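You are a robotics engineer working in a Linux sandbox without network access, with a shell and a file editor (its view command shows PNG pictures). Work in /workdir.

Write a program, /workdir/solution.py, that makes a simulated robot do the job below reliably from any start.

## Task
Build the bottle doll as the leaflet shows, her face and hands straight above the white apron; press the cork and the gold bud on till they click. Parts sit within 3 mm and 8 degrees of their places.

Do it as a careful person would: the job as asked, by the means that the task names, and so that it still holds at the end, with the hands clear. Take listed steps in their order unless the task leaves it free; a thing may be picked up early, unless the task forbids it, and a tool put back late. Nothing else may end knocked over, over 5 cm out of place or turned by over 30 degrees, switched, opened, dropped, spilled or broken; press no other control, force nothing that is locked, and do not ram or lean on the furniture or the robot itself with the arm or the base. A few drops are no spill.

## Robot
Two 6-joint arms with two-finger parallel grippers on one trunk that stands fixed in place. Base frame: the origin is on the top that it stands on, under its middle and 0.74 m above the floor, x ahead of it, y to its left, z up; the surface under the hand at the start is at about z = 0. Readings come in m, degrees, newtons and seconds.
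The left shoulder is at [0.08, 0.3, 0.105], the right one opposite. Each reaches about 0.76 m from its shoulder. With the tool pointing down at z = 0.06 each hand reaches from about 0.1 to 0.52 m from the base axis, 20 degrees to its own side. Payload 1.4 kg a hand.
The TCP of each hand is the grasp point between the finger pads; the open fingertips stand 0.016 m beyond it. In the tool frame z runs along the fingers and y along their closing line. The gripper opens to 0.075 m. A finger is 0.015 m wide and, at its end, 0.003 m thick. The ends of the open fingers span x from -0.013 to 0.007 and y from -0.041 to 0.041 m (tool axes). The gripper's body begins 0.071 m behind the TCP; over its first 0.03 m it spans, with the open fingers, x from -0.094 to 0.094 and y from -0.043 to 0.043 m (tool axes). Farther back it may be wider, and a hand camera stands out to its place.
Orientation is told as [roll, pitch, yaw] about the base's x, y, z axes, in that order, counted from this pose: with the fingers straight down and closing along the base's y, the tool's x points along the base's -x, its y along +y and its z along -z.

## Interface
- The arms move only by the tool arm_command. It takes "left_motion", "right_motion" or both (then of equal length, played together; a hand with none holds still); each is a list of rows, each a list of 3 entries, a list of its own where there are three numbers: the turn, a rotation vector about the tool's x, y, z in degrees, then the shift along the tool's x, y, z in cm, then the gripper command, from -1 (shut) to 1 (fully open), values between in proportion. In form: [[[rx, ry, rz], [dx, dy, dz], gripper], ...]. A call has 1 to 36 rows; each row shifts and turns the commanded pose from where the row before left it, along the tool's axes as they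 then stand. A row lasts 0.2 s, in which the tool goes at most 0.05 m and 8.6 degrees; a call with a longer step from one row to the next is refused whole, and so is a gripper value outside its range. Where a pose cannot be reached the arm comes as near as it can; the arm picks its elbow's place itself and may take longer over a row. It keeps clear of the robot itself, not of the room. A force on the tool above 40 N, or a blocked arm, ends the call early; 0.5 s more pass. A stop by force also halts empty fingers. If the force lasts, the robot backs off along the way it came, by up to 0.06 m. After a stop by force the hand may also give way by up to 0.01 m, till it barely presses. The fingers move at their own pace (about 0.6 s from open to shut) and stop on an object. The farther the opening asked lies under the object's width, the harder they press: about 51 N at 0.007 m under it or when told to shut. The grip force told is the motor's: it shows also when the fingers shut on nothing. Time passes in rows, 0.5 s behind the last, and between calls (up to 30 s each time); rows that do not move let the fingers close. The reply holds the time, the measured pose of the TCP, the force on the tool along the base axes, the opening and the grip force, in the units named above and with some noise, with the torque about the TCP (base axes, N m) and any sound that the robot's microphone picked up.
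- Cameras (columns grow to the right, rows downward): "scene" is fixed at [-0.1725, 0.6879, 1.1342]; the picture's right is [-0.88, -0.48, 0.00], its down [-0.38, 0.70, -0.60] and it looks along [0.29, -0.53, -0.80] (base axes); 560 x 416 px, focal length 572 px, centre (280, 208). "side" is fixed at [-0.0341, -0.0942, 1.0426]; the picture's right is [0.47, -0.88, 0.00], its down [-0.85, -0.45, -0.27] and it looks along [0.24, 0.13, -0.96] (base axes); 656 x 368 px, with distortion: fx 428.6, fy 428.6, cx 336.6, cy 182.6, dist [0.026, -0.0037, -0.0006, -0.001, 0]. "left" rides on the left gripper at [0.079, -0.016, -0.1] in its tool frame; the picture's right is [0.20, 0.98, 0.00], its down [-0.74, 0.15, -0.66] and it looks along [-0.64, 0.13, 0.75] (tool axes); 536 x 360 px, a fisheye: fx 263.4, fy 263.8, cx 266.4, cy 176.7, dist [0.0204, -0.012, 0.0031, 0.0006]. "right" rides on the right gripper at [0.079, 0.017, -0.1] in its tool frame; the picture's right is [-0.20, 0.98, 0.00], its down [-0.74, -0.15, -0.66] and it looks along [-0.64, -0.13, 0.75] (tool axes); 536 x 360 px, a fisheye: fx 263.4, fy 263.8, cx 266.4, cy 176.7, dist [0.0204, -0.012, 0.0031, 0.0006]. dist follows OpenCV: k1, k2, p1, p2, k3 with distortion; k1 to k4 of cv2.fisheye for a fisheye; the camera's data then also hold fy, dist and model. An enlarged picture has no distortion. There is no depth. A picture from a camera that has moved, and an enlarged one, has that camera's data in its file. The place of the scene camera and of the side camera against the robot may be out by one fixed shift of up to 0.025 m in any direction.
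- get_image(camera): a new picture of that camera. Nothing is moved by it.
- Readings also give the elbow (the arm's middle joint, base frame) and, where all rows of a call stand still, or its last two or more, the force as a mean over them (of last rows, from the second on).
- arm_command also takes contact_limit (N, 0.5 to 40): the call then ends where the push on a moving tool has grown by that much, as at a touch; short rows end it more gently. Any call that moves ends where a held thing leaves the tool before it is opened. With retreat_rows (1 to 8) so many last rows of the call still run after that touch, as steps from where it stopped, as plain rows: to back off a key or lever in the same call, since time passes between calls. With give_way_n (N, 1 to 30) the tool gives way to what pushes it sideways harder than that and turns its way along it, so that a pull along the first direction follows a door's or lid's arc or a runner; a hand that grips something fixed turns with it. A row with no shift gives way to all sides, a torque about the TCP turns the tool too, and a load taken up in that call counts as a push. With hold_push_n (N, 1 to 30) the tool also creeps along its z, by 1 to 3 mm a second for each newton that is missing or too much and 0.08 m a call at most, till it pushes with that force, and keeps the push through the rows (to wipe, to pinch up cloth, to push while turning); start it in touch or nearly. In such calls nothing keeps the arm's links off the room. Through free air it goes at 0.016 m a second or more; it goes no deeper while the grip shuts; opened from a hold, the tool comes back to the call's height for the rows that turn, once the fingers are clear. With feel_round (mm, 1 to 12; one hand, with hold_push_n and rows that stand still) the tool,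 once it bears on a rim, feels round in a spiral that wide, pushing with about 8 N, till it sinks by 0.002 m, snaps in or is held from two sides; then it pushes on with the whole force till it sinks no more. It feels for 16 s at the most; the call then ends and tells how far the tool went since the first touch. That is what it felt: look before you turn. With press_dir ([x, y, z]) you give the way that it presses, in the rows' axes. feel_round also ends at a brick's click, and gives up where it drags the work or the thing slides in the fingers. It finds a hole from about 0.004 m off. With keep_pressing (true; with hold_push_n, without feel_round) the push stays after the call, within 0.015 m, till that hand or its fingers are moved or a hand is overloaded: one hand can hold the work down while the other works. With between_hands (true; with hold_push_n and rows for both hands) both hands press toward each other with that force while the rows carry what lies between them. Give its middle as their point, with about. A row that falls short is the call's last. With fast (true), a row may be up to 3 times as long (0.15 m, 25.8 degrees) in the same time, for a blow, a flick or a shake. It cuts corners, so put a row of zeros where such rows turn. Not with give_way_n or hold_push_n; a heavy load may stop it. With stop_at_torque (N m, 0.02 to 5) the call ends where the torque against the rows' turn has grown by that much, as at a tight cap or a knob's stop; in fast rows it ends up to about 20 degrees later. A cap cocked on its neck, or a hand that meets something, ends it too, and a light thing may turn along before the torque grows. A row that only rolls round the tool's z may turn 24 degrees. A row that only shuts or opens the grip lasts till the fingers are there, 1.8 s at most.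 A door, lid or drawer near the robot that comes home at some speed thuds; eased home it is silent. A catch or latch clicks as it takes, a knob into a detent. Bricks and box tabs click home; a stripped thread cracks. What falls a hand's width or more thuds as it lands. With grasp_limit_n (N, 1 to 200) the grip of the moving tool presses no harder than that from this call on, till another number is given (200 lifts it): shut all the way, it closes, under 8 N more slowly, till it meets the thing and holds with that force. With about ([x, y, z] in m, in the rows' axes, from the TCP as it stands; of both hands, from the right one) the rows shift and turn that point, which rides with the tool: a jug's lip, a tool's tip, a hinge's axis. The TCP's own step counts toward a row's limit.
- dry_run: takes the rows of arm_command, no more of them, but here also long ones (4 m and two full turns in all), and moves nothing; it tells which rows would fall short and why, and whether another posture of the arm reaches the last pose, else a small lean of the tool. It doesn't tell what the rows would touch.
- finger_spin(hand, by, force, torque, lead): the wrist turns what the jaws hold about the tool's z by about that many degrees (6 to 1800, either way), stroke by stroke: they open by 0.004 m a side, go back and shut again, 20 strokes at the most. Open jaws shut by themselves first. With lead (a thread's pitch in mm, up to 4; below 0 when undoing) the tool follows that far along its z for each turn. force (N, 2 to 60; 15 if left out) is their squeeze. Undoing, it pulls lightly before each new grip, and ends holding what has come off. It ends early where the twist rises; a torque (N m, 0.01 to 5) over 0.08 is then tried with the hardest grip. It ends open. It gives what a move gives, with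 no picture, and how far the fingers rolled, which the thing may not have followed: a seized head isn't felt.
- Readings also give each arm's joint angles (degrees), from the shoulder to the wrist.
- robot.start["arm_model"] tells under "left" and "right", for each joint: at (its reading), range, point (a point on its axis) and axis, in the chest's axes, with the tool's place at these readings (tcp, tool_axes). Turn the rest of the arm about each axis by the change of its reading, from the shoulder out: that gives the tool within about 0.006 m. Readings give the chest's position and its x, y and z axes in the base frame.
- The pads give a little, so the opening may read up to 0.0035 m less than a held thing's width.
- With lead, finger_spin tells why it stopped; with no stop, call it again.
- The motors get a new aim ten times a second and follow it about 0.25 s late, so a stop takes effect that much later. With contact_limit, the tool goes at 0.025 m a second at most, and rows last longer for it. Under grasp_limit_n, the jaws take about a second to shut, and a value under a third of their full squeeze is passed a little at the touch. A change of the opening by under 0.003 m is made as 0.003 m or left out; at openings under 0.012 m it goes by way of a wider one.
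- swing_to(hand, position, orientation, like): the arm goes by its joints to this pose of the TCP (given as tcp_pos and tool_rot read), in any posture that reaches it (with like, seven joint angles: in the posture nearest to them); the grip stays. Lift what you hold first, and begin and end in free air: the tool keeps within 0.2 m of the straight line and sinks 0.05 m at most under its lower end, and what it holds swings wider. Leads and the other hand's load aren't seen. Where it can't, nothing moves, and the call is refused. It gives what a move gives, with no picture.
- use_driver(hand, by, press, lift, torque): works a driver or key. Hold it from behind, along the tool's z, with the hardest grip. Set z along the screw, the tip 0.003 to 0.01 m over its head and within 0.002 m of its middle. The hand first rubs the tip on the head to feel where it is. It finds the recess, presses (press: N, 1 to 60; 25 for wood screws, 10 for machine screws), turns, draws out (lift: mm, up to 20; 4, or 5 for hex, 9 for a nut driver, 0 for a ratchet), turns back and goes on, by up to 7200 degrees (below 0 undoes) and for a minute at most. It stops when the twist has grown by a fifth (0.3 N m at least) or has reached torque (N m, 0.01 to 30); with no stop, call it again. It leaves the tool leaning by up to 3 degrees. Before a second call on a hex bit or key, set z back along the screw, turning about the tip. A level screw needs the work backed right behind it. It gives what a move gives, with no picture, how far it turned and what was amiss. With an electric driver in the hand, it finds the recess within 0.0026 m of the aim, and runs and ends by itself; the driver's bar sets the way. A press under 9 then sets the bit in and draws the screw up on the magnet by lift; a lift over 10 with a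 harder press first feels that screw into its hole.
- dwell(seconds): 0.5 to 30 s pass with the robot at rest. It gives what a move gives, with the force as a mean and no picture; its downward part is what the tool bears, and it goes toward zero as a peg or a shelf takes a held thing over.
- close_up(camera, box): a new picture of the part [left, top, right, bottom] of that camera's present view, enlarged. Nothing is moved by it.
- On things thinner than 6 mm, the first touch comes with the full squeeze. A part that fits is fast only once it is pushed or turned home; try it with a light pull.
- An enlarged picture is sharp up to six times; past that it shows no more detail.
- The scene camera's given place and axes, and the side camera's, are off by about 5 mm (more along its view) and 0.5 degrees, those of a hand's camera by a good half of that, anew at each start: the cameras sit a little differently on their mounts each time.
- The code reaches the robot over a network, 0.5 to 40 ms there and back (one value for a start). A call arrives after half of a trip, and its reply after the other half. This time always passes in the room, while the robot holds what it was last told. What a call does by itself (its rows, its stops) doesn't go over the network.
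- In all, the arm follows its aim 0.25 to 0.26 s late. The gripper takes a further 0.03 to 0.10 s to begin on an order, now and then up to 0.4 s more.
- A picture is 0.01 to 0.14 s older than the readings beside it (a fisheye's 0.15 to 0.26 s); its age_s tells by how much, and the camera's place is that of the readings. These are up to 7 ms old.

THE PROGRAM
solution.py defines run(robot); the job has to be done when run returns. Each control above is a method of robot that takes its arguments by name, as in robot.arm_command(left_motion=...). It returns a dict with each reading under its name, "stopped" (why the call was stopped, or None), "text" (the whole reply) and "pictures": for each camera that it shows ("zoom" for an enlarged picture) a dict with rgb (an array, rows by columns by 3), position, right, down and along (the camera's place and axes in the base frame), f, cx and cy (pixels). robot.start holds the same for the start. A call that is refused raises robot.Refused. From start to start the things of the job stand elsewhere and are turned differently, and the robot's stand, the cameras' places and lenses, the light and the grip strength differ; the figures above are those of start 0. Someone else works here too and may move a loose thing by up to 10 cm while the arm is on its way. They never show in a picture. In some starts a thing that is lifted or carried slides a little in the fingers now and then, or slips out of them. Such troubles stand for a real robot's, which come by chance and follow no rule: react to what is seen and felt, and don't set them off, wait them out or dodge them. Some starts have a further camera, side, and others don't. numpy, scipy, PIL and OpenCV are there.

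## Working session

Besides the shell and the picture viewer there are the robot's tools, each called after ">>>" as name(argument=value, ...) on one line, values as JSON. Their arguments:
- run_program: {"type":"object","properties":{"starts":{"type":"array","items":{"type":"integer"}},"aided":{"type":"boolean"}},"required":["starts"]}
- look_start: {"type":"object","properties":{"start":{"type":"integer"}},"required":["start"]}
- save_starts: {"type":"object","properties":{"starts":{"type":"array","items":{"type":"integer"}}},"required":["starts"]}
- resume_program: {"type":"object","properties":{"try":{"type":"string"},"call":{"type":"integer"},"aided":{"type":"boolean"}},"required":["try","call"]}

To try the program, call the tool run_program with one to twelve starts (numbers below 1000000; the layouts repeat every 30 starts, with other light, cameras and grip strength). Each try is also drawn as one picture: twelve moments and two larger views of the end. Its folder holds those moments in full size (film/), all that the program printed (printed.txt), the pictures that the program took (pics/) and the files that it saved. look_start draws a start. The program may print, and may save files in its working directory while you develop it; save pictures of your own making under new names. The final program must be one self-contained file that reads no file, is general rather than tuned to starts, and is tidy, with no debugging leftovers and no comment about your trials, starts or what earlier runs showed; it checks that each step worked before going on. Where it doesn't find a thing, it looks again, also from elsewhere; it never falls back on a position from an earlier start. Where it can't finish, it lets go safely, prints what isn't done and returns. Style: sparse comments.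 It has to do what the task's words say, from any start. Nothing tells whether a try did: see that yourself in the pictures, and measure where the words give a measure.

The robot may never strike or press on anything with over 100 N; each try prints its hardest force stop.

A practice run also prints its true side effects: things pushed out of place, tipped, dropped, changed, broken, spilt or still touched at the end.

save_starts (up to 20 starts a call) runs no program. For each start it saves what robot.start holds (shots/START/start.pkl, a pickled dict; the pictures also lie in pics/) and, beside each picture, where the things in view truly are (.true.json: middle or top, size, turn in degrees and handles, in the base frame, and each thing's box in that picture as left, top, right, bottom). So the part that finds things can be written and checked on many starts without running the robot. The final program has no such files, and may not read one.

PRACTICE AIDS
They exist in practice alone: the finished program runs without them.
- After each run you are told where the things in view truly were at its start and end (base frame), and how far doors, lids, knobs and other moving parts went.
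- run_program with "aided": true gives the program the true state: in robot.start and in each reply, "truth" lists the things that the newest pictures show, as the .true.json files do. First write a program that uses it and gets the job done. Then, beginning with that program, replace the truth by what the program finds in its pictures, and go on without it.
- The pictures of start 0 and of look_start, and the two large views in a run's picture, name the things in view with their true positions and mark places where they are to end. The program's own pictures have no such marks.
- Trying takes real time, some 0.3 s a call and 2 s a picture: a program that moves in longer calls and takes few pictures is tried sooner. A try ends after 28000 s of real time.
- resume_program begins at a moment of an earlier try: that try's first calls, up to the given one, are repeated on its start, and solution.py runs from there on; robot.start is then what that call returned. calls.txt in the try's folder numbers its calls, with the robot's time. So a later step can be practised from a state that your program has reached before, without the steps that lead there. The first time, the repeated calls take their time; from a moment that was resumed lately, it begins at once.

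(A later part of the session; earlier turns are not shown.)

```bash
cd /workdir && cat src/j_job.py
```

```text
# ---------------------------------------------------------------- the job

# Poses of the left hand that together overlook its half of the table: x, y, heading, lean, bank.
SURVEY = [(320, 340, 20, 10, 15), (360, 460, -80, -10, -15), (320, 260, -60, 0, -15), (320, 140, 40, -10, 15)]
PUSHED, SLID = spread([3, 3, 1], [3, 3, 6]), spread(2.5, 9)
NUDGED, STUCK = spread([3, 3, 0.2], [0.3, 0.3, 4]), spread([0.5, 0.5, 4], [2, 2, 12])


class Job:
    def __init__(self, robot):
        self.scene = Scene(robot.start)
        self.arms = {side: Arm(robot, self.scene, side) for side in SIDE}
        self.planner, self.finder = Planner(self.scene), Finder(self.scene)
        self.done, self.pressed, self.adjusted = set(), set(), []
        self.searches, self.trouble = 0, None

    # Getting about

    def sides_near(self, point):
        return sorted(SIDE, key=lambda side: norm(point - foot_of(side)))

    def go(self, side, T, ahead=0.0):
        """Travels to T; the other arm makes way if need be, also for a further move ahead along the fingers."""
        scene, arm = self.scene, self.arms[side]
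        room = scene.clearance(side, backed(T, np.array([0, -ahead])), scene.gap[side], scene.arm_balls(other(side)), False, False)
        way = arm.route(T) if room.min() > (10 if ahead else 0) else None
        if way is None:
            self.park(other(side))
            way = arm.route(T)
        try:
            if way is None:
                raise Setback(f"the {side} arm finds no free way")
            arm.travel(way)
        except Setback:
            self.planner.shun(side, T)
            raise

    def parked(self, side):
        return norm((self.arms[side].T - resting_pose(side))[:3, 3]) < 15

    def park(self, side):
        if not self.parked(side):
            way = self.arms[side].route(resting_pose(side))
            if way is None:
                raise Setback(f"the {side} arm finds no way back")
            self.arms[side].travel(way)

    # Looking

    def begin(self):
        """Raises each hand, and finds out how its camera sits by looking at its own fingers."""
        for side, arm in self.arms.items():
            if not self.parked(side):
                arm.glide(pose(tool_rot(0, 4 * DEG), np.r_[arm.T[:2, 3], max(150, arm.T[2, 3])]), rest=0)
                arm.glide(pose(tool_rot(0, 10 * DEG), np.r_[arm.T[:2, 3] - [15, 0], max(185, arm.T[2, 3])]))
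                for opening in (75, 30):
                    arm.grip(opening)
                    self.scene.measure_fingers(arm.picture(apply(arm.T, box([7], [-opening / 2 - 8, opening / 2 + 8], [-35, 18])), 8))
                self.park(side)
        return True

    def survey(self):
        """Wide pictures of the whole table, from somewhat other poses each time."""
        scene, finder, rng = self.scene, self.finder, np.random.default_rng(self.searches)
        finder.pictures = []
        for side, arm in self.arms.items():
            if scene.carried(side):
                continue
            arm.grip(0)
            for x, y, *angles in SURVEY:
                heading, lean, bank = (np.array(angles) + min(self.searches, 1) * rng.uniform([-25, 0, -8], [25, 15, 8])) * DEG
                T = pose(tool_rot(SIDE[side] * heading, lean, SIDE[side] * bank), [x, SIDE[side] * y, 200])
                if self.planner.reachable(side, T) and scene.clearance(side, T[None], 0, scene.thing_balls(side)) > 14:
                    self.go(side, T)
                    finder.pictures.append(arm.picture())
            self.park(side)
            if not self.searches:
                arm.gain[:] = finder.balance(side)
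        self.searches += 1
        finder.spot_fixtures()

    def look(self, side, name, moved):
        """Measures a thing in an enlarged picture; tells whether it was about where it was thought."""
        scene = self.scene
        pic = self.arms[side].picture(apply(scene.where(name), scene.figure(name)[0].points[:60]), 14)
        return scene.measure(pic, name, moved)

    def identify(self, side, name, spot, parent="table"):
        radius = self.scene.figure(name)[0].radius
        centre = spot + (self.scene.kit[name].centre * 0.8 if parent == "table" else 0)
        return self.finder.identify(self.arms[side].picture(centre[None], 1.2 * radius + 24), name, spot, parent)

    def ground(self, name):
        """Takes a part to stand upright on the ground if it looks so."""
        scene, part = self.scene, self.scene.kit[name]
        if part.flips and tilt_of(scene.where(name)) > np.pi / 2:
            scene.recast(name, pose(rot(np.pi * EX), 2 * part.centre))
        T = scene.where(name)
        if tilt_of(T) < 9 * DEG and scene.parent[name] == "table":
            scene.stand(name, float(scene.support(T[:3, 3][None])[0]), 4)

    def face(self, name, spot, rise=55 * DEG):
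        """Brings a free hand's camera to bear on a spot; tells which hand."""
        scene, distance = self.scene, 170 + 2 * self.scene.shapes[name].radius
        for reach in (distance, distance + 70):
            for side in self.sides_near(spot):
                T = None if scene.carried(side) else self.planner.view(side, spot + scene.kit[name].centre, reach, rise, skip=[name])
                if T is not None:
                    self.arms[side].grip(0)
                    self.go(side, T)
                    return side
        return None

    def inspect(self, name, spot, rise=55 * DEG):
        side = self.face(name, spot, 35 * DEG if name in ("bottle", "bud") else rise)
        if side and self.identify(side, name, spot):
            self.ground(name)
            DBG.say("found", name, DBG.off(self.scene, name))  #D
            return True
        if side:
            self.planner.shun(side, self.arms[side].T)
        return False

    def inspect_doll(self, name):
        """Looks whether a lost part has landed on the neck or stem."""
        scene, part = self.scene, self.scene.kit[name]
        side = self.see_front(part.seat + part.centre[2], 22 * DEG)
        if self.identify(side, name, apply(scene.where("bottle"), [part.seat * EZ + part.centre])[0], "bottle"):
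            self.ground(name)
            if scene.misfit(name)[0] > 6:
                scene.forget(name)
        return scene.holder(name)

    def inspect_cork_hole(self):
        scene = self.scene
        if scene.holder(BOARDS[0]):
            T = scene.where(BOARDS[0]) @ pose(p=CORK_HOLE)
            side = self.face("cork", T[:3, 3], 30 * DEG)
            scene.put("cork", "table", T, spread([1.5, 1.5, 0.5], [1.5, 1.5, 0]))
            if not (side and self.look(side, "cork", NUDGED)):
                scene.forget("cork")
        return scene.holder("cork")

    def spot(self, name):
        if name == "cork" and self.inspect_cork_hole():
            return True
        return any(self.inspect(name, spot) for spot in self.finder.candidates(name)[:2 + self.searches // 2])

    def take_stock(self):
        """Finds everything, the tall things first: till then the hands stay above them."""
        scene = self.scene
        for _ in range(3):
            self.survey()
            if all(scene.holder(name) for name in (*BOARDS, "leaflet")):
                break
        if not (scene.holder("bottle") or self.spot("bottle")):
            self.find("bottle")
        if scene.holder("cork") or self.spot("cork"):
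            scene.floor = 72.0
        for name in scene.kit:
            if not scene.holder(name):
                self.spot(name)
        scene.floor = 0.0
        return True

    def find(self, name):
        for _ in range(3):
            self.survey()
            if self.spot(name) or name != "bottle" and self.inspect_doll(name):
                return
        raise GiveUp(f"the {name} can't be found")

    def recognise(self, side, name):
        """Checks from where the hand is that a part lies as believed; raises if plans for it have to be made anew."""
        scene, before = self.scene, self.scene.where(name)
        parent = scene.parent[name]
        if self.look(side, name, SLID if parent in SIDE else PUSHED):
            change = untwist(inv(before) @ scene.where(name))
            if parent in SIDE or norm(change[:3]) < 8 and norm(change[3:5]) < 12 * DEG:
                return
        elif parent in SIDE:
            if self.holds(side, name) and self.identify(side, name, scene.centre(name), side):
                self.ground(name)
        else:
            spot = scene.centre(name)
            spot[2] = scene.support(spot[None])[0]
            scene.forget(name)
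            if parent == "table" and self.identify(side, name, spot):
                self.ground(name)
        raise Setback(f"the {name} isn't as it was")

    # Handling

    def holds(self, side, name):
        return self.scene.gap[side] > min(0.6 * self.scene.kit[name].width, self.scene.kit[name].width - 4.5)

    def grasp(self, side, name, G):
        scene, arm, part = self.scene, self.arms[side], self.scene.kit[name]
        H = scene.where(name) @ G
        opening = self.planner.opening_for(side, name, H) or part.width + 8
        arm.grip(opening)
        self.go(side, backed(H, STAND_OFF), STAND_OFF)
        try:
            for back in (20, 0):
                self.recognise(side, name)
                H = scene.where(name) @ G
                arm.glide(backed(H, back), 8)
            arm.settle(H, (0.9, 0.7))
            DBG.say("grasp", name, side, "open", opening, DBG.off(scene, name), "miss", untwist(inv(H) @ arm.T)[:3], "lag", arm.lag(), "lean", round(np.arccos(-H[2, 2]) / DEG))  #D
            arm.grip(0)
            DBG.say("gap", round(scene.gap[side], 1))  #D
            if not -6.5 < scene.gap[side] - part.width < 3 or not self.holds(side, name):
                scene.loosen(name, PUSHED, part.centre)
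                raise Setback(f"the grip on the {name} isn't right")
        except Setback:
            self.planner.shun(side, H)
            arm.grip(opening)
            arm.glide(backed(H, STAND_OFF), 8)
            raise
        scene.hand_over(name, side)
        scene.loosen(name, spread(1.2, 3), part.centre)

    def pick(self, side, name, G):
        arm = self.arms[side]
        self.grasp(side, name, G)
        arm.relax()
        arm.exert(self.scene.kit[name].weight)
        arm.glide(shifted(arm.T, LIFT * EZ), 6)
        self.recognise(side, name)
        DBG.say("held", name, untwist(self.scene.local[name] @ G) / spread(1, 1), DBG.off(self.scene, name))  #D

    def release(self, side, name, parent):
        scene, arm = self.scene, self.arms[side]
        opening = self.planner.opening_for(side, name, arm.T, None, (14, 8), 0.5) or scene.kit[name].width + 8
        arm.exert(0)
        arm.relax()
        scene.hand_over(name, parent)
        away = backed(arm.T, np.array([6, 20, STAND_OFF]))
        arm.grip(opening)
        for T, speed in zip(away, (3, 5, 10)):
            arm.nudge(T, speed)

    def set_down(self, side, name, goal):
        scene, arm, part = self.scene, self.arms[side], self.scene.kit[name]
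        self.go(side, shifted(goal @ inv(scene.local[name]), LIFT * EZ))
        self.recognise(side, name)
        H = goal @ inv(scene.local[name])
        corners = hand_shape(round(part.width + 14))
        H = shifted(H, max(0, 0.8 - (scene.above_ground(apply(H, corners.V)) - corners.V_padding).min()) * EZ)
        if not self.planner.reachable(side, H):
            raise Setback(f"the {name} has shifted in the fingers")
        arm.glide(shifted(H, 5 * EZ), 6)
        arm.nudge(shifted(H, 2 * EZ))
        arm.nudge(shifted(H, -0.3 * EZ))
        self.release(side, name, "table")
        scene.loosen(name, spread([1.5, 1.5, 2], [2, 2, 2]) * (1 + tilt_of(goal) / (8 * DEG)), part.centre)
        self.recognise(side, name)
        self.ground(name)
        DBG.say("set down", name, DBG.off(scene, name))  #D

    def watch(self, side, name, poses):
        """Brings the other hand's camera to see the doll from the side; tells whether it got there."""
        scene, part, watcher = self.scene, self.scene.kit[name], other(side)
        point = apply(scene.where("bottle"), [(0.7 * min(part.entry, STEM_TOP) + 0.3 * part.seat) * EZ])[0]
        across = bearing(poses[0][:3, 1]) + np.array([0, np.pi])
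        for distance in (235, 290):
            T = self.planner.view(watcher, point, distance, 12 * DEG, across, ["bottle", name, *scene.on_doll()], poses)
            if T is not None:
                self.arms[watcher].grip(0)
                self.go(watcher, T)
                return True
        self.park(watcher)
        return False

    def check_bottle(self, side):
        """Looks whether the doll still stands where it was."""
        scene = self.scene
        if not self.look(side, "bottle", NUDGED):
            scene.forget("bottle")
            raise Setback("the bottle isn't where it was")

    def line_up(self, side, name, watched):
        """Measures the held part against the neck or stem under it."""
        scene, part = self.scene, self.scene.kit[name]
        spindle, frame = scene.spindle(name)
        top = min(part.entry, NECK_TOP if spindle == "bottle" else STEM_TOP)
        points = np.vstack([apply(scene.where(name), part.shape.points[:60]), apply(frame, [top * EZ, (top - 55) * EZ])])
        points = points[points[:, 2] < top + 85]
        sure = []
        for viewer in [side] + [other(side)] * watched:
            pic = self.arms[viewer].picture(points, 16)
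            held = scene.measure(pic, name, SLID if viewer == side else None)
            below = [scene.measure(pic, thing) for thing in dict.fromkeys([spindle, *scene.on_doll()[-1:]])]
            sure.append((held, any(below)))
        if not sure[0][0]:
            self.recognise(side, name)
        if not np.any(sure, 0)[1]:
            scene.loosen("bottle", 1.5 * NUDGED)
            raise Setback(f"the {spindle} isn't seen under the {name}")

    def thread(self, side, name, goal):
        scene, arm, part = self.scene, self.arms[side], self.scene.kit[name]
        spin = bearing((inv(scene.spindle(name)[1]) @ goal)[:3, 0])

        def hand_at(height):
            return scene.spindle(name)[1] @ pose(rotz(spin), height * EZ) @ inv(scene.local[name])

        heights = np.linspace(part.entry + HOVER, part.seat, 4)
        for _ in range(2):
            if watched := self.watch(side, name, [hand_at(h) for h in heights] + [backed(hand_at(part.seat), STAND_OFF)]):
                self.check_bottle(other(side))
            self.go(side, hand_at(part.entry + HOVER), 0 if watched else STAND_OFF)
            if watched := watched and not self.parked(other(side)):
                break
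        for height in (6, 2):
            self.line_up(side, name, watched)
            if not self.planner.reachable(side, np.array([hand_at(h) for h in heights])):
                raise Setback(f"the {name} has shifted in the fingers")
            arm.nudge(hand_at(part.entry + height))
            mouth = apply(scene.local[name], [(min(part.entry, NECK_TOP) - part.entry) * (name == "cork") * EZ])[0]
            arm.settle(hand_at(part.entry + height), (0.2 + 0.15 * height, 1.2), mouth)
        DBG.say("aligned", name, "watched", watched, (inv(scene.spindle(name)[1]) @ scene.where(name))[:3, 3], "lag", arm.lag(), DBG.off(scene, name), "|", DBG.off(scene, "bottle"))  #D
        self.lower(side, name, hand_at)
        if watched:
            self.look(other(side), "bottle", NUDGED)
            self.look(other(side), name, STUCK)

    def height_on_doll(self, name):
        return (inv(self.scene.where("bottle")) @ self.scene.where(name))[2, 3]

    def lower(self, side, name, hand_at):
        """Guides the held part down to its seat, presses it home if it clicks, and lets go."""
        scene, arm, part = self.scene, self.arms[side], self.scene.kit[name]
        height, arm.clicked = self.height_on_doll(name), False
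        bottom = part.entry - 4 if part.clicks else part.seat + 0.3
        while height > bottom:
            height = max(height - (3 if height > part.entry - 7 else 10 if height > part.seat + 14 else 4), bottom)
            arm.nudge(hand_at(height), 3.5)
            behind = self.height_on_doll(name) - height
            DBG.note("lower", round(height, 1), round(behind, 1), (inv(scene.spindle(name)[1]) @ scene.where(name))[:2, 3], "lag", arm.lag(), scene.reply[side + "_contact_force"])  #D
            if behind > 2 and arm.lag()[2] < -4.2:
                if height + behind > (part.entry - 2 if part.clicks else part.seat + 3):
                    self.planner.shun(side, arm.T)
                    raise Setback(f"the {name} sticks")
                break
        if part.clicks:
            self.press(side, name)
        DBG.say("seated", name, np.array(scene.misfit(name)) / [1, 1, DEG, DEG], arm.clicked, "|", DBG.off(scene, "bottle"))  #D
        self.release(side, name, "bottle")
        self.drop_in(name)

    def press(self, side, name):
        """Pushes harder and harder till the part clicks, then eases off."""
        arm, newtons = self.arms[side], 0.0
        try:
            while not arm.clicked and newtons < 33 and arm.can_bear(newtons + 3) and self.scene.misfit(name)[1] > -14:
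                newtons += 1.5 if newtons < 3 else 3
                arm.bear_down(newtons)
                DBG.note("press", newtons, np.array(self.scene.misfit(name)) / [1, 1, DEG, DEG], "lag", arm.lag(), self.scene.reply[side + "_contact_force"], arm.clicked, self.scene.gap[side])  #D
            for less in np.arange(newtons - 6, 0, -6):
                arm.bear_down(less)
        finally:
            if arm.clicked or newtons > 29:
                self.pressed.add(name)

    def drop_in(self, name):
        """Takes a part that was let go on the neck or stem to have come to rest on its seat."""
        scene, part = self.scene, self.scene.kit[name]
        spin = 0 if name == "cork" else bearing((inv(scene.where("bottle")) @ scene.where(name))[:3, 0])
        scene.put(name, "bottle", pose(rotz(spin), part.seat * EZ), spread([0.5, 0.5, 0.7], [1, 1, 4 * (part.faces or name == "necklace")]))
        scene.loosen("bottle", spread([1.5, 1.5, 0.02], [0.05, 0.05, 2]))

    def adjust(self, name):
        """Takes hold of a part on the doll again, to turn it or press it home."""
        scene = self.scene
        self.adjusted.append(name)
        moves = {side: self.planner.onto_doll(side, name) for side in SIDE}
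        if not any(moves.values()):
            raise Setback(f"the {name} can't be gripped on the doll")
        side = min((side for side in SIDE if moves[side]), key=lambda side: moves[side][0])
        _, G, goal = moves[side]
        spin = bearing((inv(scene.spindle(name)[1]) @ goal)[:3, 0])
        self.park(other(side))
        self.grasp(side, name, G)
        self.recognise(side, name)

        def hand_at(height):
            return scene.spindle(name)[1] @ pose(rotz(spin), height * EZ) @ inv(scene.local[name])

        self.arms[side].settle(hand_at(self.height_on_doll(name) + 0.5), (1, 1.5))
        self.lower(side, name, hand_at)

    def see_front(self, height, rise):
        """Looks at the doll from as near its front as a free hand gets; tells which hand."""
        scene, doll = self.scene, self.scene.where("bottle")
        point = apply(doll, [height * EZ])[0]
        for side in sorted(SIDE, key=lambda side: doll[:3, 0] @ unit(point - foot_of(side))):
            T = self.planner.view(side, point, 260, rise, bearing(-doll[:3, 0]), ["bottle", *scene.on_doll()])
            if T is not None and not scene.carried(side):
                self.arms[side].grip(0)
                self.go(side, T)
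                self.check_bottle(side)
                return side
        raise Setback("there is no view of the bottle")

    def sits(self, name):
        """Tells whether a part on the doll sits as it should; each try at bettering that makes it less fussy."""
        scene, part = self.scene, self.scene.kit[name]
        height = max(0.75 * part.seat + 15, part.seat + part.shape.V[:, 2].max() - 70)
        if not self.look(side := self.see_front(height, 22 * DEG), name, STUCK):
            self.planner.shun(side, self.arms[side].T)
            scene.forget(name)
            if not self.inspect_doll(name):
                raise Setback(f"the {name} isn't on the doll")
        beside, above, tilt, turn = scene.misfit(name)
        DBG.say("sits", name, np.array([beside, above, tilt / DEG, turn / DEG]), DBG.off(scene, name), "|", DBG.off(scene, "bottle"))  #D
        if part.clicks and (name not in self.pressed or above > 1.5):
            return False
        leeway = min(0.7 + 0.15 * (self.adjusted.count(name) + (name in self.done)), 1)
        beside += (STEM_TOP - NECK_TOP) * tilt * 0.8 * (name == "cork")
        return beside < 3 * leeway and abs(above) < 2.5 and abs(turn) < 6 * DEG * leeway

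    # Steps

    def place_bottle(self):
        """One step toward the bottle standing between the arms, its apron to the right one; True once it does."""
        scene, planner = self.scene, self.planner
        T, spot, side = scene.where("bottle"), planner.work_spot(), scene.parent["bottle"]
        if side in SIDE:
            move = planner.bottle_move(side, spot)
            self.set_down(side, "bottle", move[2] if move else planner.lay_down(side, "bottle"))
            return False
        if tilt_of(T) < 5 * DEG and norm(T[:3, 3] - spot) < 30 and abs(wrap(bearing(T[:3, 0]) - FRONT)) < 20 * DEG:
            return True
        moves = [(move[0], side, move[1]) for side in SIDE if (move := planner.bottle_move(side, spot))]
        if not moves:
            return tilt_of(T) < 5 * DEG
        _, side, G = min(moves, key=lambda move: move[0])
        self.pick(side, "bottle", G)
        return False

    def place(self, name):
        """One step toward the part sitting on the doll; True once it does."""
        scene, planner, parent = self.scene, self.planner, self.scene.parent[name]
        if parent == "bottle":
            if self.sits(name):
                return True
            self.adjust(name)
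        elif parent in SIDE:
            if move := planner.onto_doll(parent, name):
                self.thread(parent, name, move[2])
            else:
                move = planner.turn_over(parent, name)
                self.set_down(parent, name, move[2] if move else planner.lay_down(parent, name))
        else:
            for side in self.sides_near(scene.centre(name)):
                move = planner.onto_doll(side, name)
                DBG.say("plan", name, side, move and round(move[0], 2))  #D
                if move := move or planner.turn_over(side, name):
                    self.pick(side, name, move[1])
                    return False
            scene.forget(name)
            raise Setback(f"the {name} can't be gripped")
        return False

    def recover(self):
        """Gets the hands clear of the doll, and notes what they have lost."""
        scene = self.scene
        for side, arm in self.arms.items():
            for name in [name for name in scene.kit if scene.parent.get(name) == side]:
                part = scene.kit[name]
                threaded = name != "bottle" and scene.holder("bottle") and scene.misfit(name)[0] < 8
                threaded = threaded and self.height_on_doll(name) < part.entry + 4
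                arm.send([arm.aim], 2)
                if threaded and (part.clicks and self.height_on_doll(name) < part.entry - 5 or not self.holds(side, name)):
                    self.release(side, name, "bottle")
                    self.drop_in(name)
                elif threaded:
                    arm.glide(shifted(arm.T, (part.entry + HOVER - self.height_on_doll(name)) * EZ), 6)
                    scene.loosen("bottle", NUDGED / 2)
                elif not self.holds(side, name):
                    scene.forget(name)
                    arm.exert(0)

    def step(self, name):
        scene = self.scene
        for needed in ("bottle", name):
            if not scene.holder(needed):
                self.find(needed)
        for _ in range(2):
            if scene.parent["bottle"] == "table" and scene.turn_doubt("bottle") > 4 * DEG:
                self.see_front(55, 35 * DEG)
        return self.place_bottle() if name == "bottle" else self.place(name)

    def withdraw(self):
        """Puts down what the hands hold and takes them out of the way."""
        for side in SIDE:
            for name in self.scene.kit:
                if self.scene.parent.get(name) == side:
                    self.set_down(side, name, self.planner.lay_down(side, name))
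        for side in sorted(SIDE, key=lambda side: self.arms[side].T[1, 3] * -SIDE[side]):
            self.park(side)
        return True

    def persist(self, tries, step, *arguments):
        """Repeats a step till it reports success, recovering from each setback."""
        upset, self.planner.shunned = step == self.withdraw, []
        for _ in range(tries):
            try:
                if upset:
                    self.recover()
                upset = False
                if step(*arguments):
                    return True
            except Setback as setback:
                DBG.say("SETBACK", setback)  #D
                if DBG.enough(): return False  #D
                upset, self.trouble = True, setback
        return False

    def build(self):
        if not (self.persist(3, self.begin) and self.persist(4, self.take_stock)):
            raise GiveUp(self.trouble)
        for name in [*self.scene.kit, "head", "bodice"]:
            if not self.persist(24, self.step, name):
                self.done.discard(name)
                raise GiveUp(f"the {name} won't go into place")
            self.done.add(name)
            DBG.say("DONE", name)  #D


def run(robot):
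    job = Job(robot)
    try:
        job.build()
        print("The doll is built.")
    except GiveUp as reason:
        DBG.say("GIVE UP", reason)  #D
        print(f"Stopped: {reason}. Not done: " + ", ".join(name for name in job.scene.kit if name not in job.done))
    if not job.persist(4, job.withdraw):
        print(f"The hands aren't clear: {job.trouble}.")
```

```bash
cd /workdir && cat src/c_parts.py src/d_fit.py
```

```text
# ---------------------------------------------------------------- the kit

DRESS = belly((27.8, 0), (28, 44), (20.1, 80), "red", (2, 3.9), 10)


def dress_radius(z):
    return np.interp(z, [p[1] for p in DRESS], [p[0] for p in DRESS])


def half_apron(z):
    return np.interp(z, [14, 76], [39.4, 21.4]) * DEG


def bottle_shape():
    body = banded(DRESS[:-1] + [(20.1, 80, "skin")], (0, 1.7, "yellow"), (1.7, 12.4, "green"), (12.4, 14.3, "yellow"))
    neck = [(12.5, 80, "skin"), (12.5, 128.7, "skin"), (11.2, 130, "skin"), (9.7, 130, "skin"), (8.7, 129, "any"),
            (8.7, 95, "any"), (0, 95, "any")]

    def border(angle, z, left, right):
        r, higher = dress_radius(z), dress_radius(z + 1)
        e = np.c_[np.cos(angle), np.sin(angle), 0 * angle]
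        return painted_line(e * r[:, None] + np.outer(z, EZ), unit(e + np.outer(r - higher, EZ)), left, right)

    def apron(V, paint):
        front = (np.abs(bearing(V)) < half_apron(V[:, 2])) & (V[:, 2] < 76.7)
        return np.where(front & (paint == colour("red")), colour("white"), paint)

    z = np.linspace(16, 76, 50)
    lines = [border(half_apron(z), z, "white", "red"), border(-half_apron(z), z, "red", "white")]
    return Shape([[(0, 0, "any")] + body + neck], 1.6, 0.7, apron, lines)


def bodice_shape():
    lathes = [belly((17.3, 0), (19.4, 19.3), (16.4, 28), "green", (1.1, 2.2), 5) + bore(12.9, 28, "green", 1.0)]
    arm = np.array([[0.1, 19.3, 21.6], [2.1, 28.8, 15.6], [8.6, 33, 8.2], [21.7, 21.2, 8.1], [24.8, 4.5, 12.4]])
    for P in (arm, arm * [1, -1, 1]):
        lathes += [rod(P[0], P[1], 4.6, "green"), ball(P[2], 3.3, "skin"), ball(P[3], 3.3, "skin"), ball(P[4], 4.5, "skin")]
        lathes += [rod(a, b, 3.3, "skin") for a, b in zip(P[1:], P[2:])]
    return Shape(lathes)


def head_shape():
    radii, middle = np.array([19.4, 19.4, 20]), 18 * EZ
    skull = [(19.4 * np.cos(t), 18 + 20 * np.sin(t), "black") for t in np.linspace(-1, 1, 25) * np.arcsin(0.9)]

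    def oval(turn, rise, width, height, inside, outside):
        t = np.linspace(0, 2 * np.pi, int(140 * width))
        y, z = width * np.cos(t), height * np.sin(t)
        N = np.c_[np.sqrt(1 - y * y - z * z), y, z] @ (rotz(turn * DEG) @ rot(-rise * DEG * EY)).T
        line = painted_line(middle + radii * N, N, inside, outside)
        return line[line[:, 2] > 0.3]

    def face(V, paint):
        d = (V - middle) / radii @ rot(24 * DEG * EY)
        inside = (d[:, 0] > 0) & (np.hypot(d[:, 1] / 0.9, d[:, 2] / 0.882) < 1) & (norm(d) > 0.99)
        return np.where(inside, colour("skin"), paint)

    lines = [oval(0, -24, 0.9, 0.882, "skin", "black")] + [oval(s, 2.1, 0.193, 0.104, "white", "skin") for s in (21.4, -21.4)]
    return Shape([skull + bore(3.35, 36, "black"), ball([-22.1, 0, 17.3], 9.1, "black")], 0.9, paint=face, lines=lines)


def pot_shape(radius, height, paint):
    r, h = radius, height
    wall = belly((0.52 * r, 0), (0.97 * r, 0.41 * h), (0.555 * r, 0.8 * h), paint, (3, 3))
    wall += [(0.555 * r, 0.87 * h, paint), (0.693 * r, 0.937 * h, paint), (0.693 * r, h, paint)]
    wall = banded(wall, (0.25 * h, 0.285 * h, "white"), (0.285 * h, 0.633 * h, "any"), (0.633 * h, 0.668 * h, "white"))
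    return Shape([wall + bore(3.4, h, paint)], 0.8)


def ring_shape(radius, height, hole, paint):
    return Shape([[(radius, 0, paint), (radius, height, paint)] + bore(hole, height, paint)], 0.8)


def necklace_shape():
    pearls = [ball(rotz(a) @ [17.9, 0, 4.5], 4.1, "white") for a in np.arange(13) * 2 * np.pi / 13]
    return Shape([[(15.1, 0, "gold"), (15.1, 9, "gold")] + bore(12.9, 9, "gold", 1.0)] + pearls, 0.9)


def cork_shape():
    return Shape([[(0, -13, "any"), (7, -13, "any"), (8.3, -11, "any"), (8.3, 0, "skin"), (12.5, 0, "skin"), (12.5, 5, "skin"),
                   (3, 5, "stem"), (3, 108.5, "stem"), (2, 109.5, "stem"), (0, 109.5, "stem")]])


def bud_shape():
    socket = [(0, 22, "gold"), (0, 11, "any"), (3.2, 11, "any"), (3.2, 0.8, "gold"), (4, 0, "gold")]
    return Shape([belly((6.7, 0), (8.3, 7.4), (0.7, 22), "gold", (3.1, 1.9), 6) + socket], 0.6)


NECK_TOP, STEM_TOP = 130.0, 239.5


class Part:
    """seat and entry: the height of its foot on the finished doll, and where it first meets the neck or stem.

    width and holds: where the fingers grip it. lies: its tilt in degrees when it lies on its side.
    """

    def __init__(self, shape, paints, seat, entry, width, holds, lies=0, traits="", weight=0.0):
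        self.shape, self.paints, self.seat, self.entry = shape, paints.split(), seat, entry
        self.width, self.holds, self.lies, self.weight = width, holds, lies * DEG, weight
        self.faces, self.flips, self.clicks, self.round = (trait in traits for trait in ("faces", "flips", "clicks", "round"))
        self.centre = EZ * shape.middle[2]


def make_kit():
    return {
        "bottle": Part(bottle_shape(), "red", 0, 0, 25, [104, 116], 90, "faces", 3.8),
        "sash": Part(ring_shape(20.7, 10, 12.9, "yellow"), "yellow", 80, NECK_TOP, 41.4, [7], 0, "round flips"),
        "bodice": Part(bodice_shape(), "green", 90, NECK_TOP, 38.8, [20, 22.5], 0, "faces"),
        "necklace": Part(necklace_shape(), "white gold", 118, NECK_TOP, 43.5, [4.8], 0, "flips"),
        "cork": Part(cork_shape(), "stem skin", 130, NECK_TOP + 13, 6, [24, 36, 50], 95, "round clicks"),
        "head": Part(head_shape(), "black", 135, STEM_TOP, 39, [18], 90, "faces"),
        "pad": Part(ring_shape(14.1, 8, 3.4, "pink"), "pink", 171, STEM_TOP, 28.2, [5.5], 0, "round flips"),
        "large pot": Part(pot_shape(21, 28, "orange"), "orange", 179, STEM_TOP, 40.8, [11.6], 113, "round"),
        "small pot": Part(pot_shape(16, 22, "blue"), "blue", 207, STEM_TOP, 31, [9.1], 113, "round"),
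        "bud": Part(bud_shape(), "gold", 229, STEM_TOP, 16.6, [7.5], 92, "round clicks"),
    }


BOARD_TOP = 18.0
BOARD = Slab([box([-119.6, 119.6], [-99.6, 99.6], [0, BOARD_TOP])], "wood", step=4)
PEGS = np.array([[x, y, z] for x, y in ((-59, 44), (47, 43), (59, -44), (-47, -43), (0, 0)) for z in (21, 25)], float)
SHEET = pose(rot(27 * DEG * EY))
LEAFLET = Solid([apply(SHEET, box([0, 3], [-210, 210], [0, 297]))], "white", step=5)

# Sections through a finger: z, its edges in x, its inner and outer face in y.
FINGER = [(15, -4.7, 6.8, -0.05, 2.85), (-13.5, -30, 6.7, 0.6, 8.1), (-55, -69, 6.7, 3.55, 25.8)]


@lru_cache(maxsize=200)
def hand_shape(gap, whole=True):
    """The gripper in its tool frame; whole adds what lies behind its own camera."""
    cuts = [np.array([[far, inner, z], [near, inner, z], [near, outer, z], [far, inner + 2, z]]) + EY * gap / 2
            for z, far, near, inner, outer in FINGER]
    root = np.vstack([cuts[2], box([-98, 7], [gap / 2 + 4, gap / 2 + 27], [-72, -58])])
    pieces = [np.vstack(cuts[:2]), np.vstack(cuts[1:]), root]
    blocks = [piece * [1, s, 1] for piece in pieces for s in (1, -1)] + [box([-98, 7], [-43, 43], [-90, -68])]
    if whole:
        blocks += [box([-76, -12], [-32, 32], [-235, -90]), box([70, 100], [-30, 30], [-128, -96]),
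                   box([-15, 75], [-20, 20], [-132, -112])]
    shape = Solid(blocks, "grey", 0 if whole else 4, 0.8, [0, 0, 1, 1, 3, 3, 4, 5, 6, 5])
    shape.creases = shape.creases[shape.creases[:, 2] > -45]
    return shape


# ---------------------------------------------------------------- fitting shapes to pictures

def features(rgb):
    rgb = np.asarray(rgb, np.float32)
    r, g, b = np.moveaxis(rgb, -1, 0)
    level = rgb.mean(-1) + 14
    return np.stack([np.log(level), (r - g) / level, (0.5 * (r + g) - b) / level], -1)


PAINTS = np.array(list(COLOURS.values()) + [(5, 0.1, 0.1, 99, 99, 99)], np.float32)
HUES = unit(PAINTS[:, 1:3]).astype(np.float32)
CONTRAST = np.array([0.7, 1.0, 1.0], np.float32)


def likeness(F, paint):
    p, hue = PAINTS[paint], HUES[paint]
    level, a, b = np.moveaxis(F - p[..., :3], -1, 0)
    along, across = a * hue[..., 0] + b * hue[..., 1], b * hue[..., 0] - a * hue[..., 1]
    return np.exp(-0.5 * ((level / p[..., 3]) ** 2 + (along / p[..., 4]) ** 2 + (across / p[..., 5]) ** 2))


def sample(pic, uv, blur):
    """Colours at uv, after a Gaussian blur of about that many pixels."""
    level = int(np.clip(np.round(np.log2(max(blur, 0.1) / 0.7)), 0, 4))
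    cache = pic.__dict__.setdefault("blurred", {})
    if level not in cache:
        cache[level] = cv2.GaussianBlur(pic.rgb.astype(np.float32) * pic.gain, (0, 0), 0.7 * 2 ** level)
    uv = np.clip(uv, -9999, 9999).astype(np.float32)
    return cv2.remap(cache[level], uv[..., 0], uv[..., 1], cv2.INTER_LINEAR, borderMode=cv2.BORDER_REPLICATE)


def in_view(pic, X, covers, border=3):
    """Which camera-frame points are in the picture and not behind any of the covers (shape, pose)."""
    seen = pic.holds(pic.project(X), border) & (X[:, 2] > 10)
    for shape, T in covers:
        back = inv(T)
        i = np.flatnonzero(seen)
        seen[i] = ~shape.blocks(back[:3, 3], apply(back, X[i]), 1.5 if isinstance(shape, Solid) else 0.7)
    return seen


def edge_candidates(pic, X, m, inner, outer, reach):
    """Offsets along m at which the picture shows an edge like the expected one, and their weights."""
    here = pic.project(X)
    per_mm = pic.project(X + 0.1 * m) * 10 - here * 10
    scale = norm(per_mm)
    step = np.maximum(reach / 10, 0.7 / scale)
    k = np.arange(-13, 14)
    uv = here[:, None] + per_mm[:, None] * (step[:, None] * k)[..., None]
    rgb = sample(pic, uv, 0.5 * np.median(step * scale))
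    F = features(rgb)
    slope = norm(rgb[:, 2:] - rgb[:, :-2])
    before, peak, after = slope[:, 1:-3], slope[:, 2:-2], slope[:, 3:-1]
    shift = np.clip(0.5 * (before - after) / np.minimum(before + after - 2 * peak, -1e-3), -0.5, 0.5)
    contrast = norm((F[:, 5:-1] - F[:, 1:-5]) * CONTRAST)
    inside = np.maximum(likeness(F[:, 1:-5], inner[:, None]), likeness(F[:, :-6], inner[:, None]))
    known = (outer != ANY)[:, None]
    beyond = np.where(known, np.maximum(likeness(F[:, 5:-1], outer[:, None]), likeness(F[:, 6:], outer[:, None])), 1)
    weight = contrast ** 2 / (contrast ** 2 + 0.12 ** 2) * (0.08 + 0.92 * np.sqrt(inside)) * (0.08 + 0.92 * np.sqrt(beyond))
    wrong_way = (inner != outer)[:, None] & (inner != ANY)[:, None]
    wrong_way = wrong_way & (likeness(F[:, 5:-1], inner[:, None]) > 1.5 * inside + 0.05)
    weight *= (peak >= before) & (peak > after) & pic.holds(uv[:, 3:-3], 2)
    return (k[3:-3] + shift) * step[:, None], weight * np.where(wrong_way, 0.3, 1), 1 / scale


class Fit:
    """A pose T in the camera frame; the picture asks for a twist d about it with root @ d = rest."""

    def __init__(self, T, root=None, rest=None, score=0.0, count=0):
        self.T, self.root, self.rest, self.score, self.count = T, root, rest, score, count
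        self.points, self.length = None, 0.0


def refine(shape, pic, T, reaches, covers=(), prior=None, most=400):
    """Pulls the shape's edges onto the picture's. prior is a pose with the root of its information."""
    fit = Fit(T)
    for reach in reaches:
        X, m, inner, outer = shape.outline(inv(T)[:3, 3], most)
        seen = in_view(pic, apply(T, X), covers)
        if seen.sum() < 12:
            return Fit(T)
        X, m, inner, outer = X[seen], m[seen], inner[seen], outer[seen]
        offset, weight, pixel = edge_candidates(pic, apply(T, X), m @ T[:3, :3].T, inner, outer, reach)
        J, rows = np.c_[m, np.cross(X, m)], np.arange(len(X))
        floor = 0.06 + 0.5 * pixel + 0.002 * shape.radius
        H0, g0 = np.diag([1e-3] * 3 + [4.0] * 3), np.zeros(6)
        if prior is not None:
            H0, g0 = H0 + prior[1].T @ prior[1], prior[1].T @ prior[1] @ untwist(inv(T) @ prior[0])
        d = np.zeros(6)
        for width in reach * np.array([0.7, 0.5, 0.35, 0.25, 0.18, 0.12]):
            sigma = np.maximum(width, floor)
            miss = offset - (J @ d)[:, None]
            match = weight * np.exp(-0.5 * (miss / sigma[:, None]) ** 2)
            best = match.argmax(1)
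            match = match[rows, best]
            w = match / (match + 0.15) / sigma ** 2 * min(1, 120 / len(X))
            H, g = (J.T * w) @ J, (J.T * w) @ offset[rows, best]
            d = np.linalg.solve(H + H0, g + g0)
        T = T @ twist(d)
        values, vectors = np.linalg.eigh(H)
        root = (vectors * np.sqrt(np.maximum(values, 1e-9))).T
        rest = vectors.T @ (g - H @ d) / np.sqrt(np.maximum(values, 1e-9))
        worth = np.where(inner == outer, 0.35, 1)
        fit = Fit(T, root, rest, float(match @ worth / worth.sum()), len(X))
        fit.points, fit.length = (X, m, offset[rows, best] - J @ d, match), worth.sum()
    return fit


def apron_turn(pic, T, covers):
    """How far the bottle at pose T has to be turned for its apron to match the picture, and the doubt in that."""
    turns = spaced(-180, 178, 2) * DEG
    z, angle = grid(spaced(20, 64, 4), turns)
    N = np.c_[np.cos(angle), np.sin(angle), 0 * angle]
    X = apply(T, N * dress_radius(z)[:, None] + np.outer(z, EZ))
    facing = -np.sum(N @ T[:3, :3].T * unit(X), -1)
    seen = np.flatnonzero((facing > 0.3) & in_view(pic, X, covers))
    if len(seen) < 40:
        return 0.0, 0.0
    F = features(sample(pic, pic.project(X[seen])[None], 1.4))[0]
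    white = np.clip((0.3 - F[:, 1]) / 0.12, -1, 1) * facing[seen]
    agreement = (np.abs(wrap(angle[seen] - turns[:, None])) < half_apron(z[seen])) @ white
    if agreement[len(turns) // 2] > agreement.max() - 25:
        return 0.0, 0.0
    likely = turns[agreement > agreement.max() - 6]
    middle = np.angle(np.exp(1j * likely).sum())
    return middle, 3 * DEG + wrap(likely - middle).std()


def paint_score(shape, pic, T, covers=(), most=500):
    """How well the picture's colours agree with the shape's paints at pose T."""
    X, paint = shape.facing(inv(T)[:3, 3], most)
    X = apply(T, X)
    seen = in_view(pic, X, covers) & (paint != ANY)
    if seen.sum() < 8:
        return 0.0
    F = features(sample(pic, pic.project(X[seen])[None], 1.4))[0]
    return float(np.sqrt(likeness(F, paint[seen])).mean())
```

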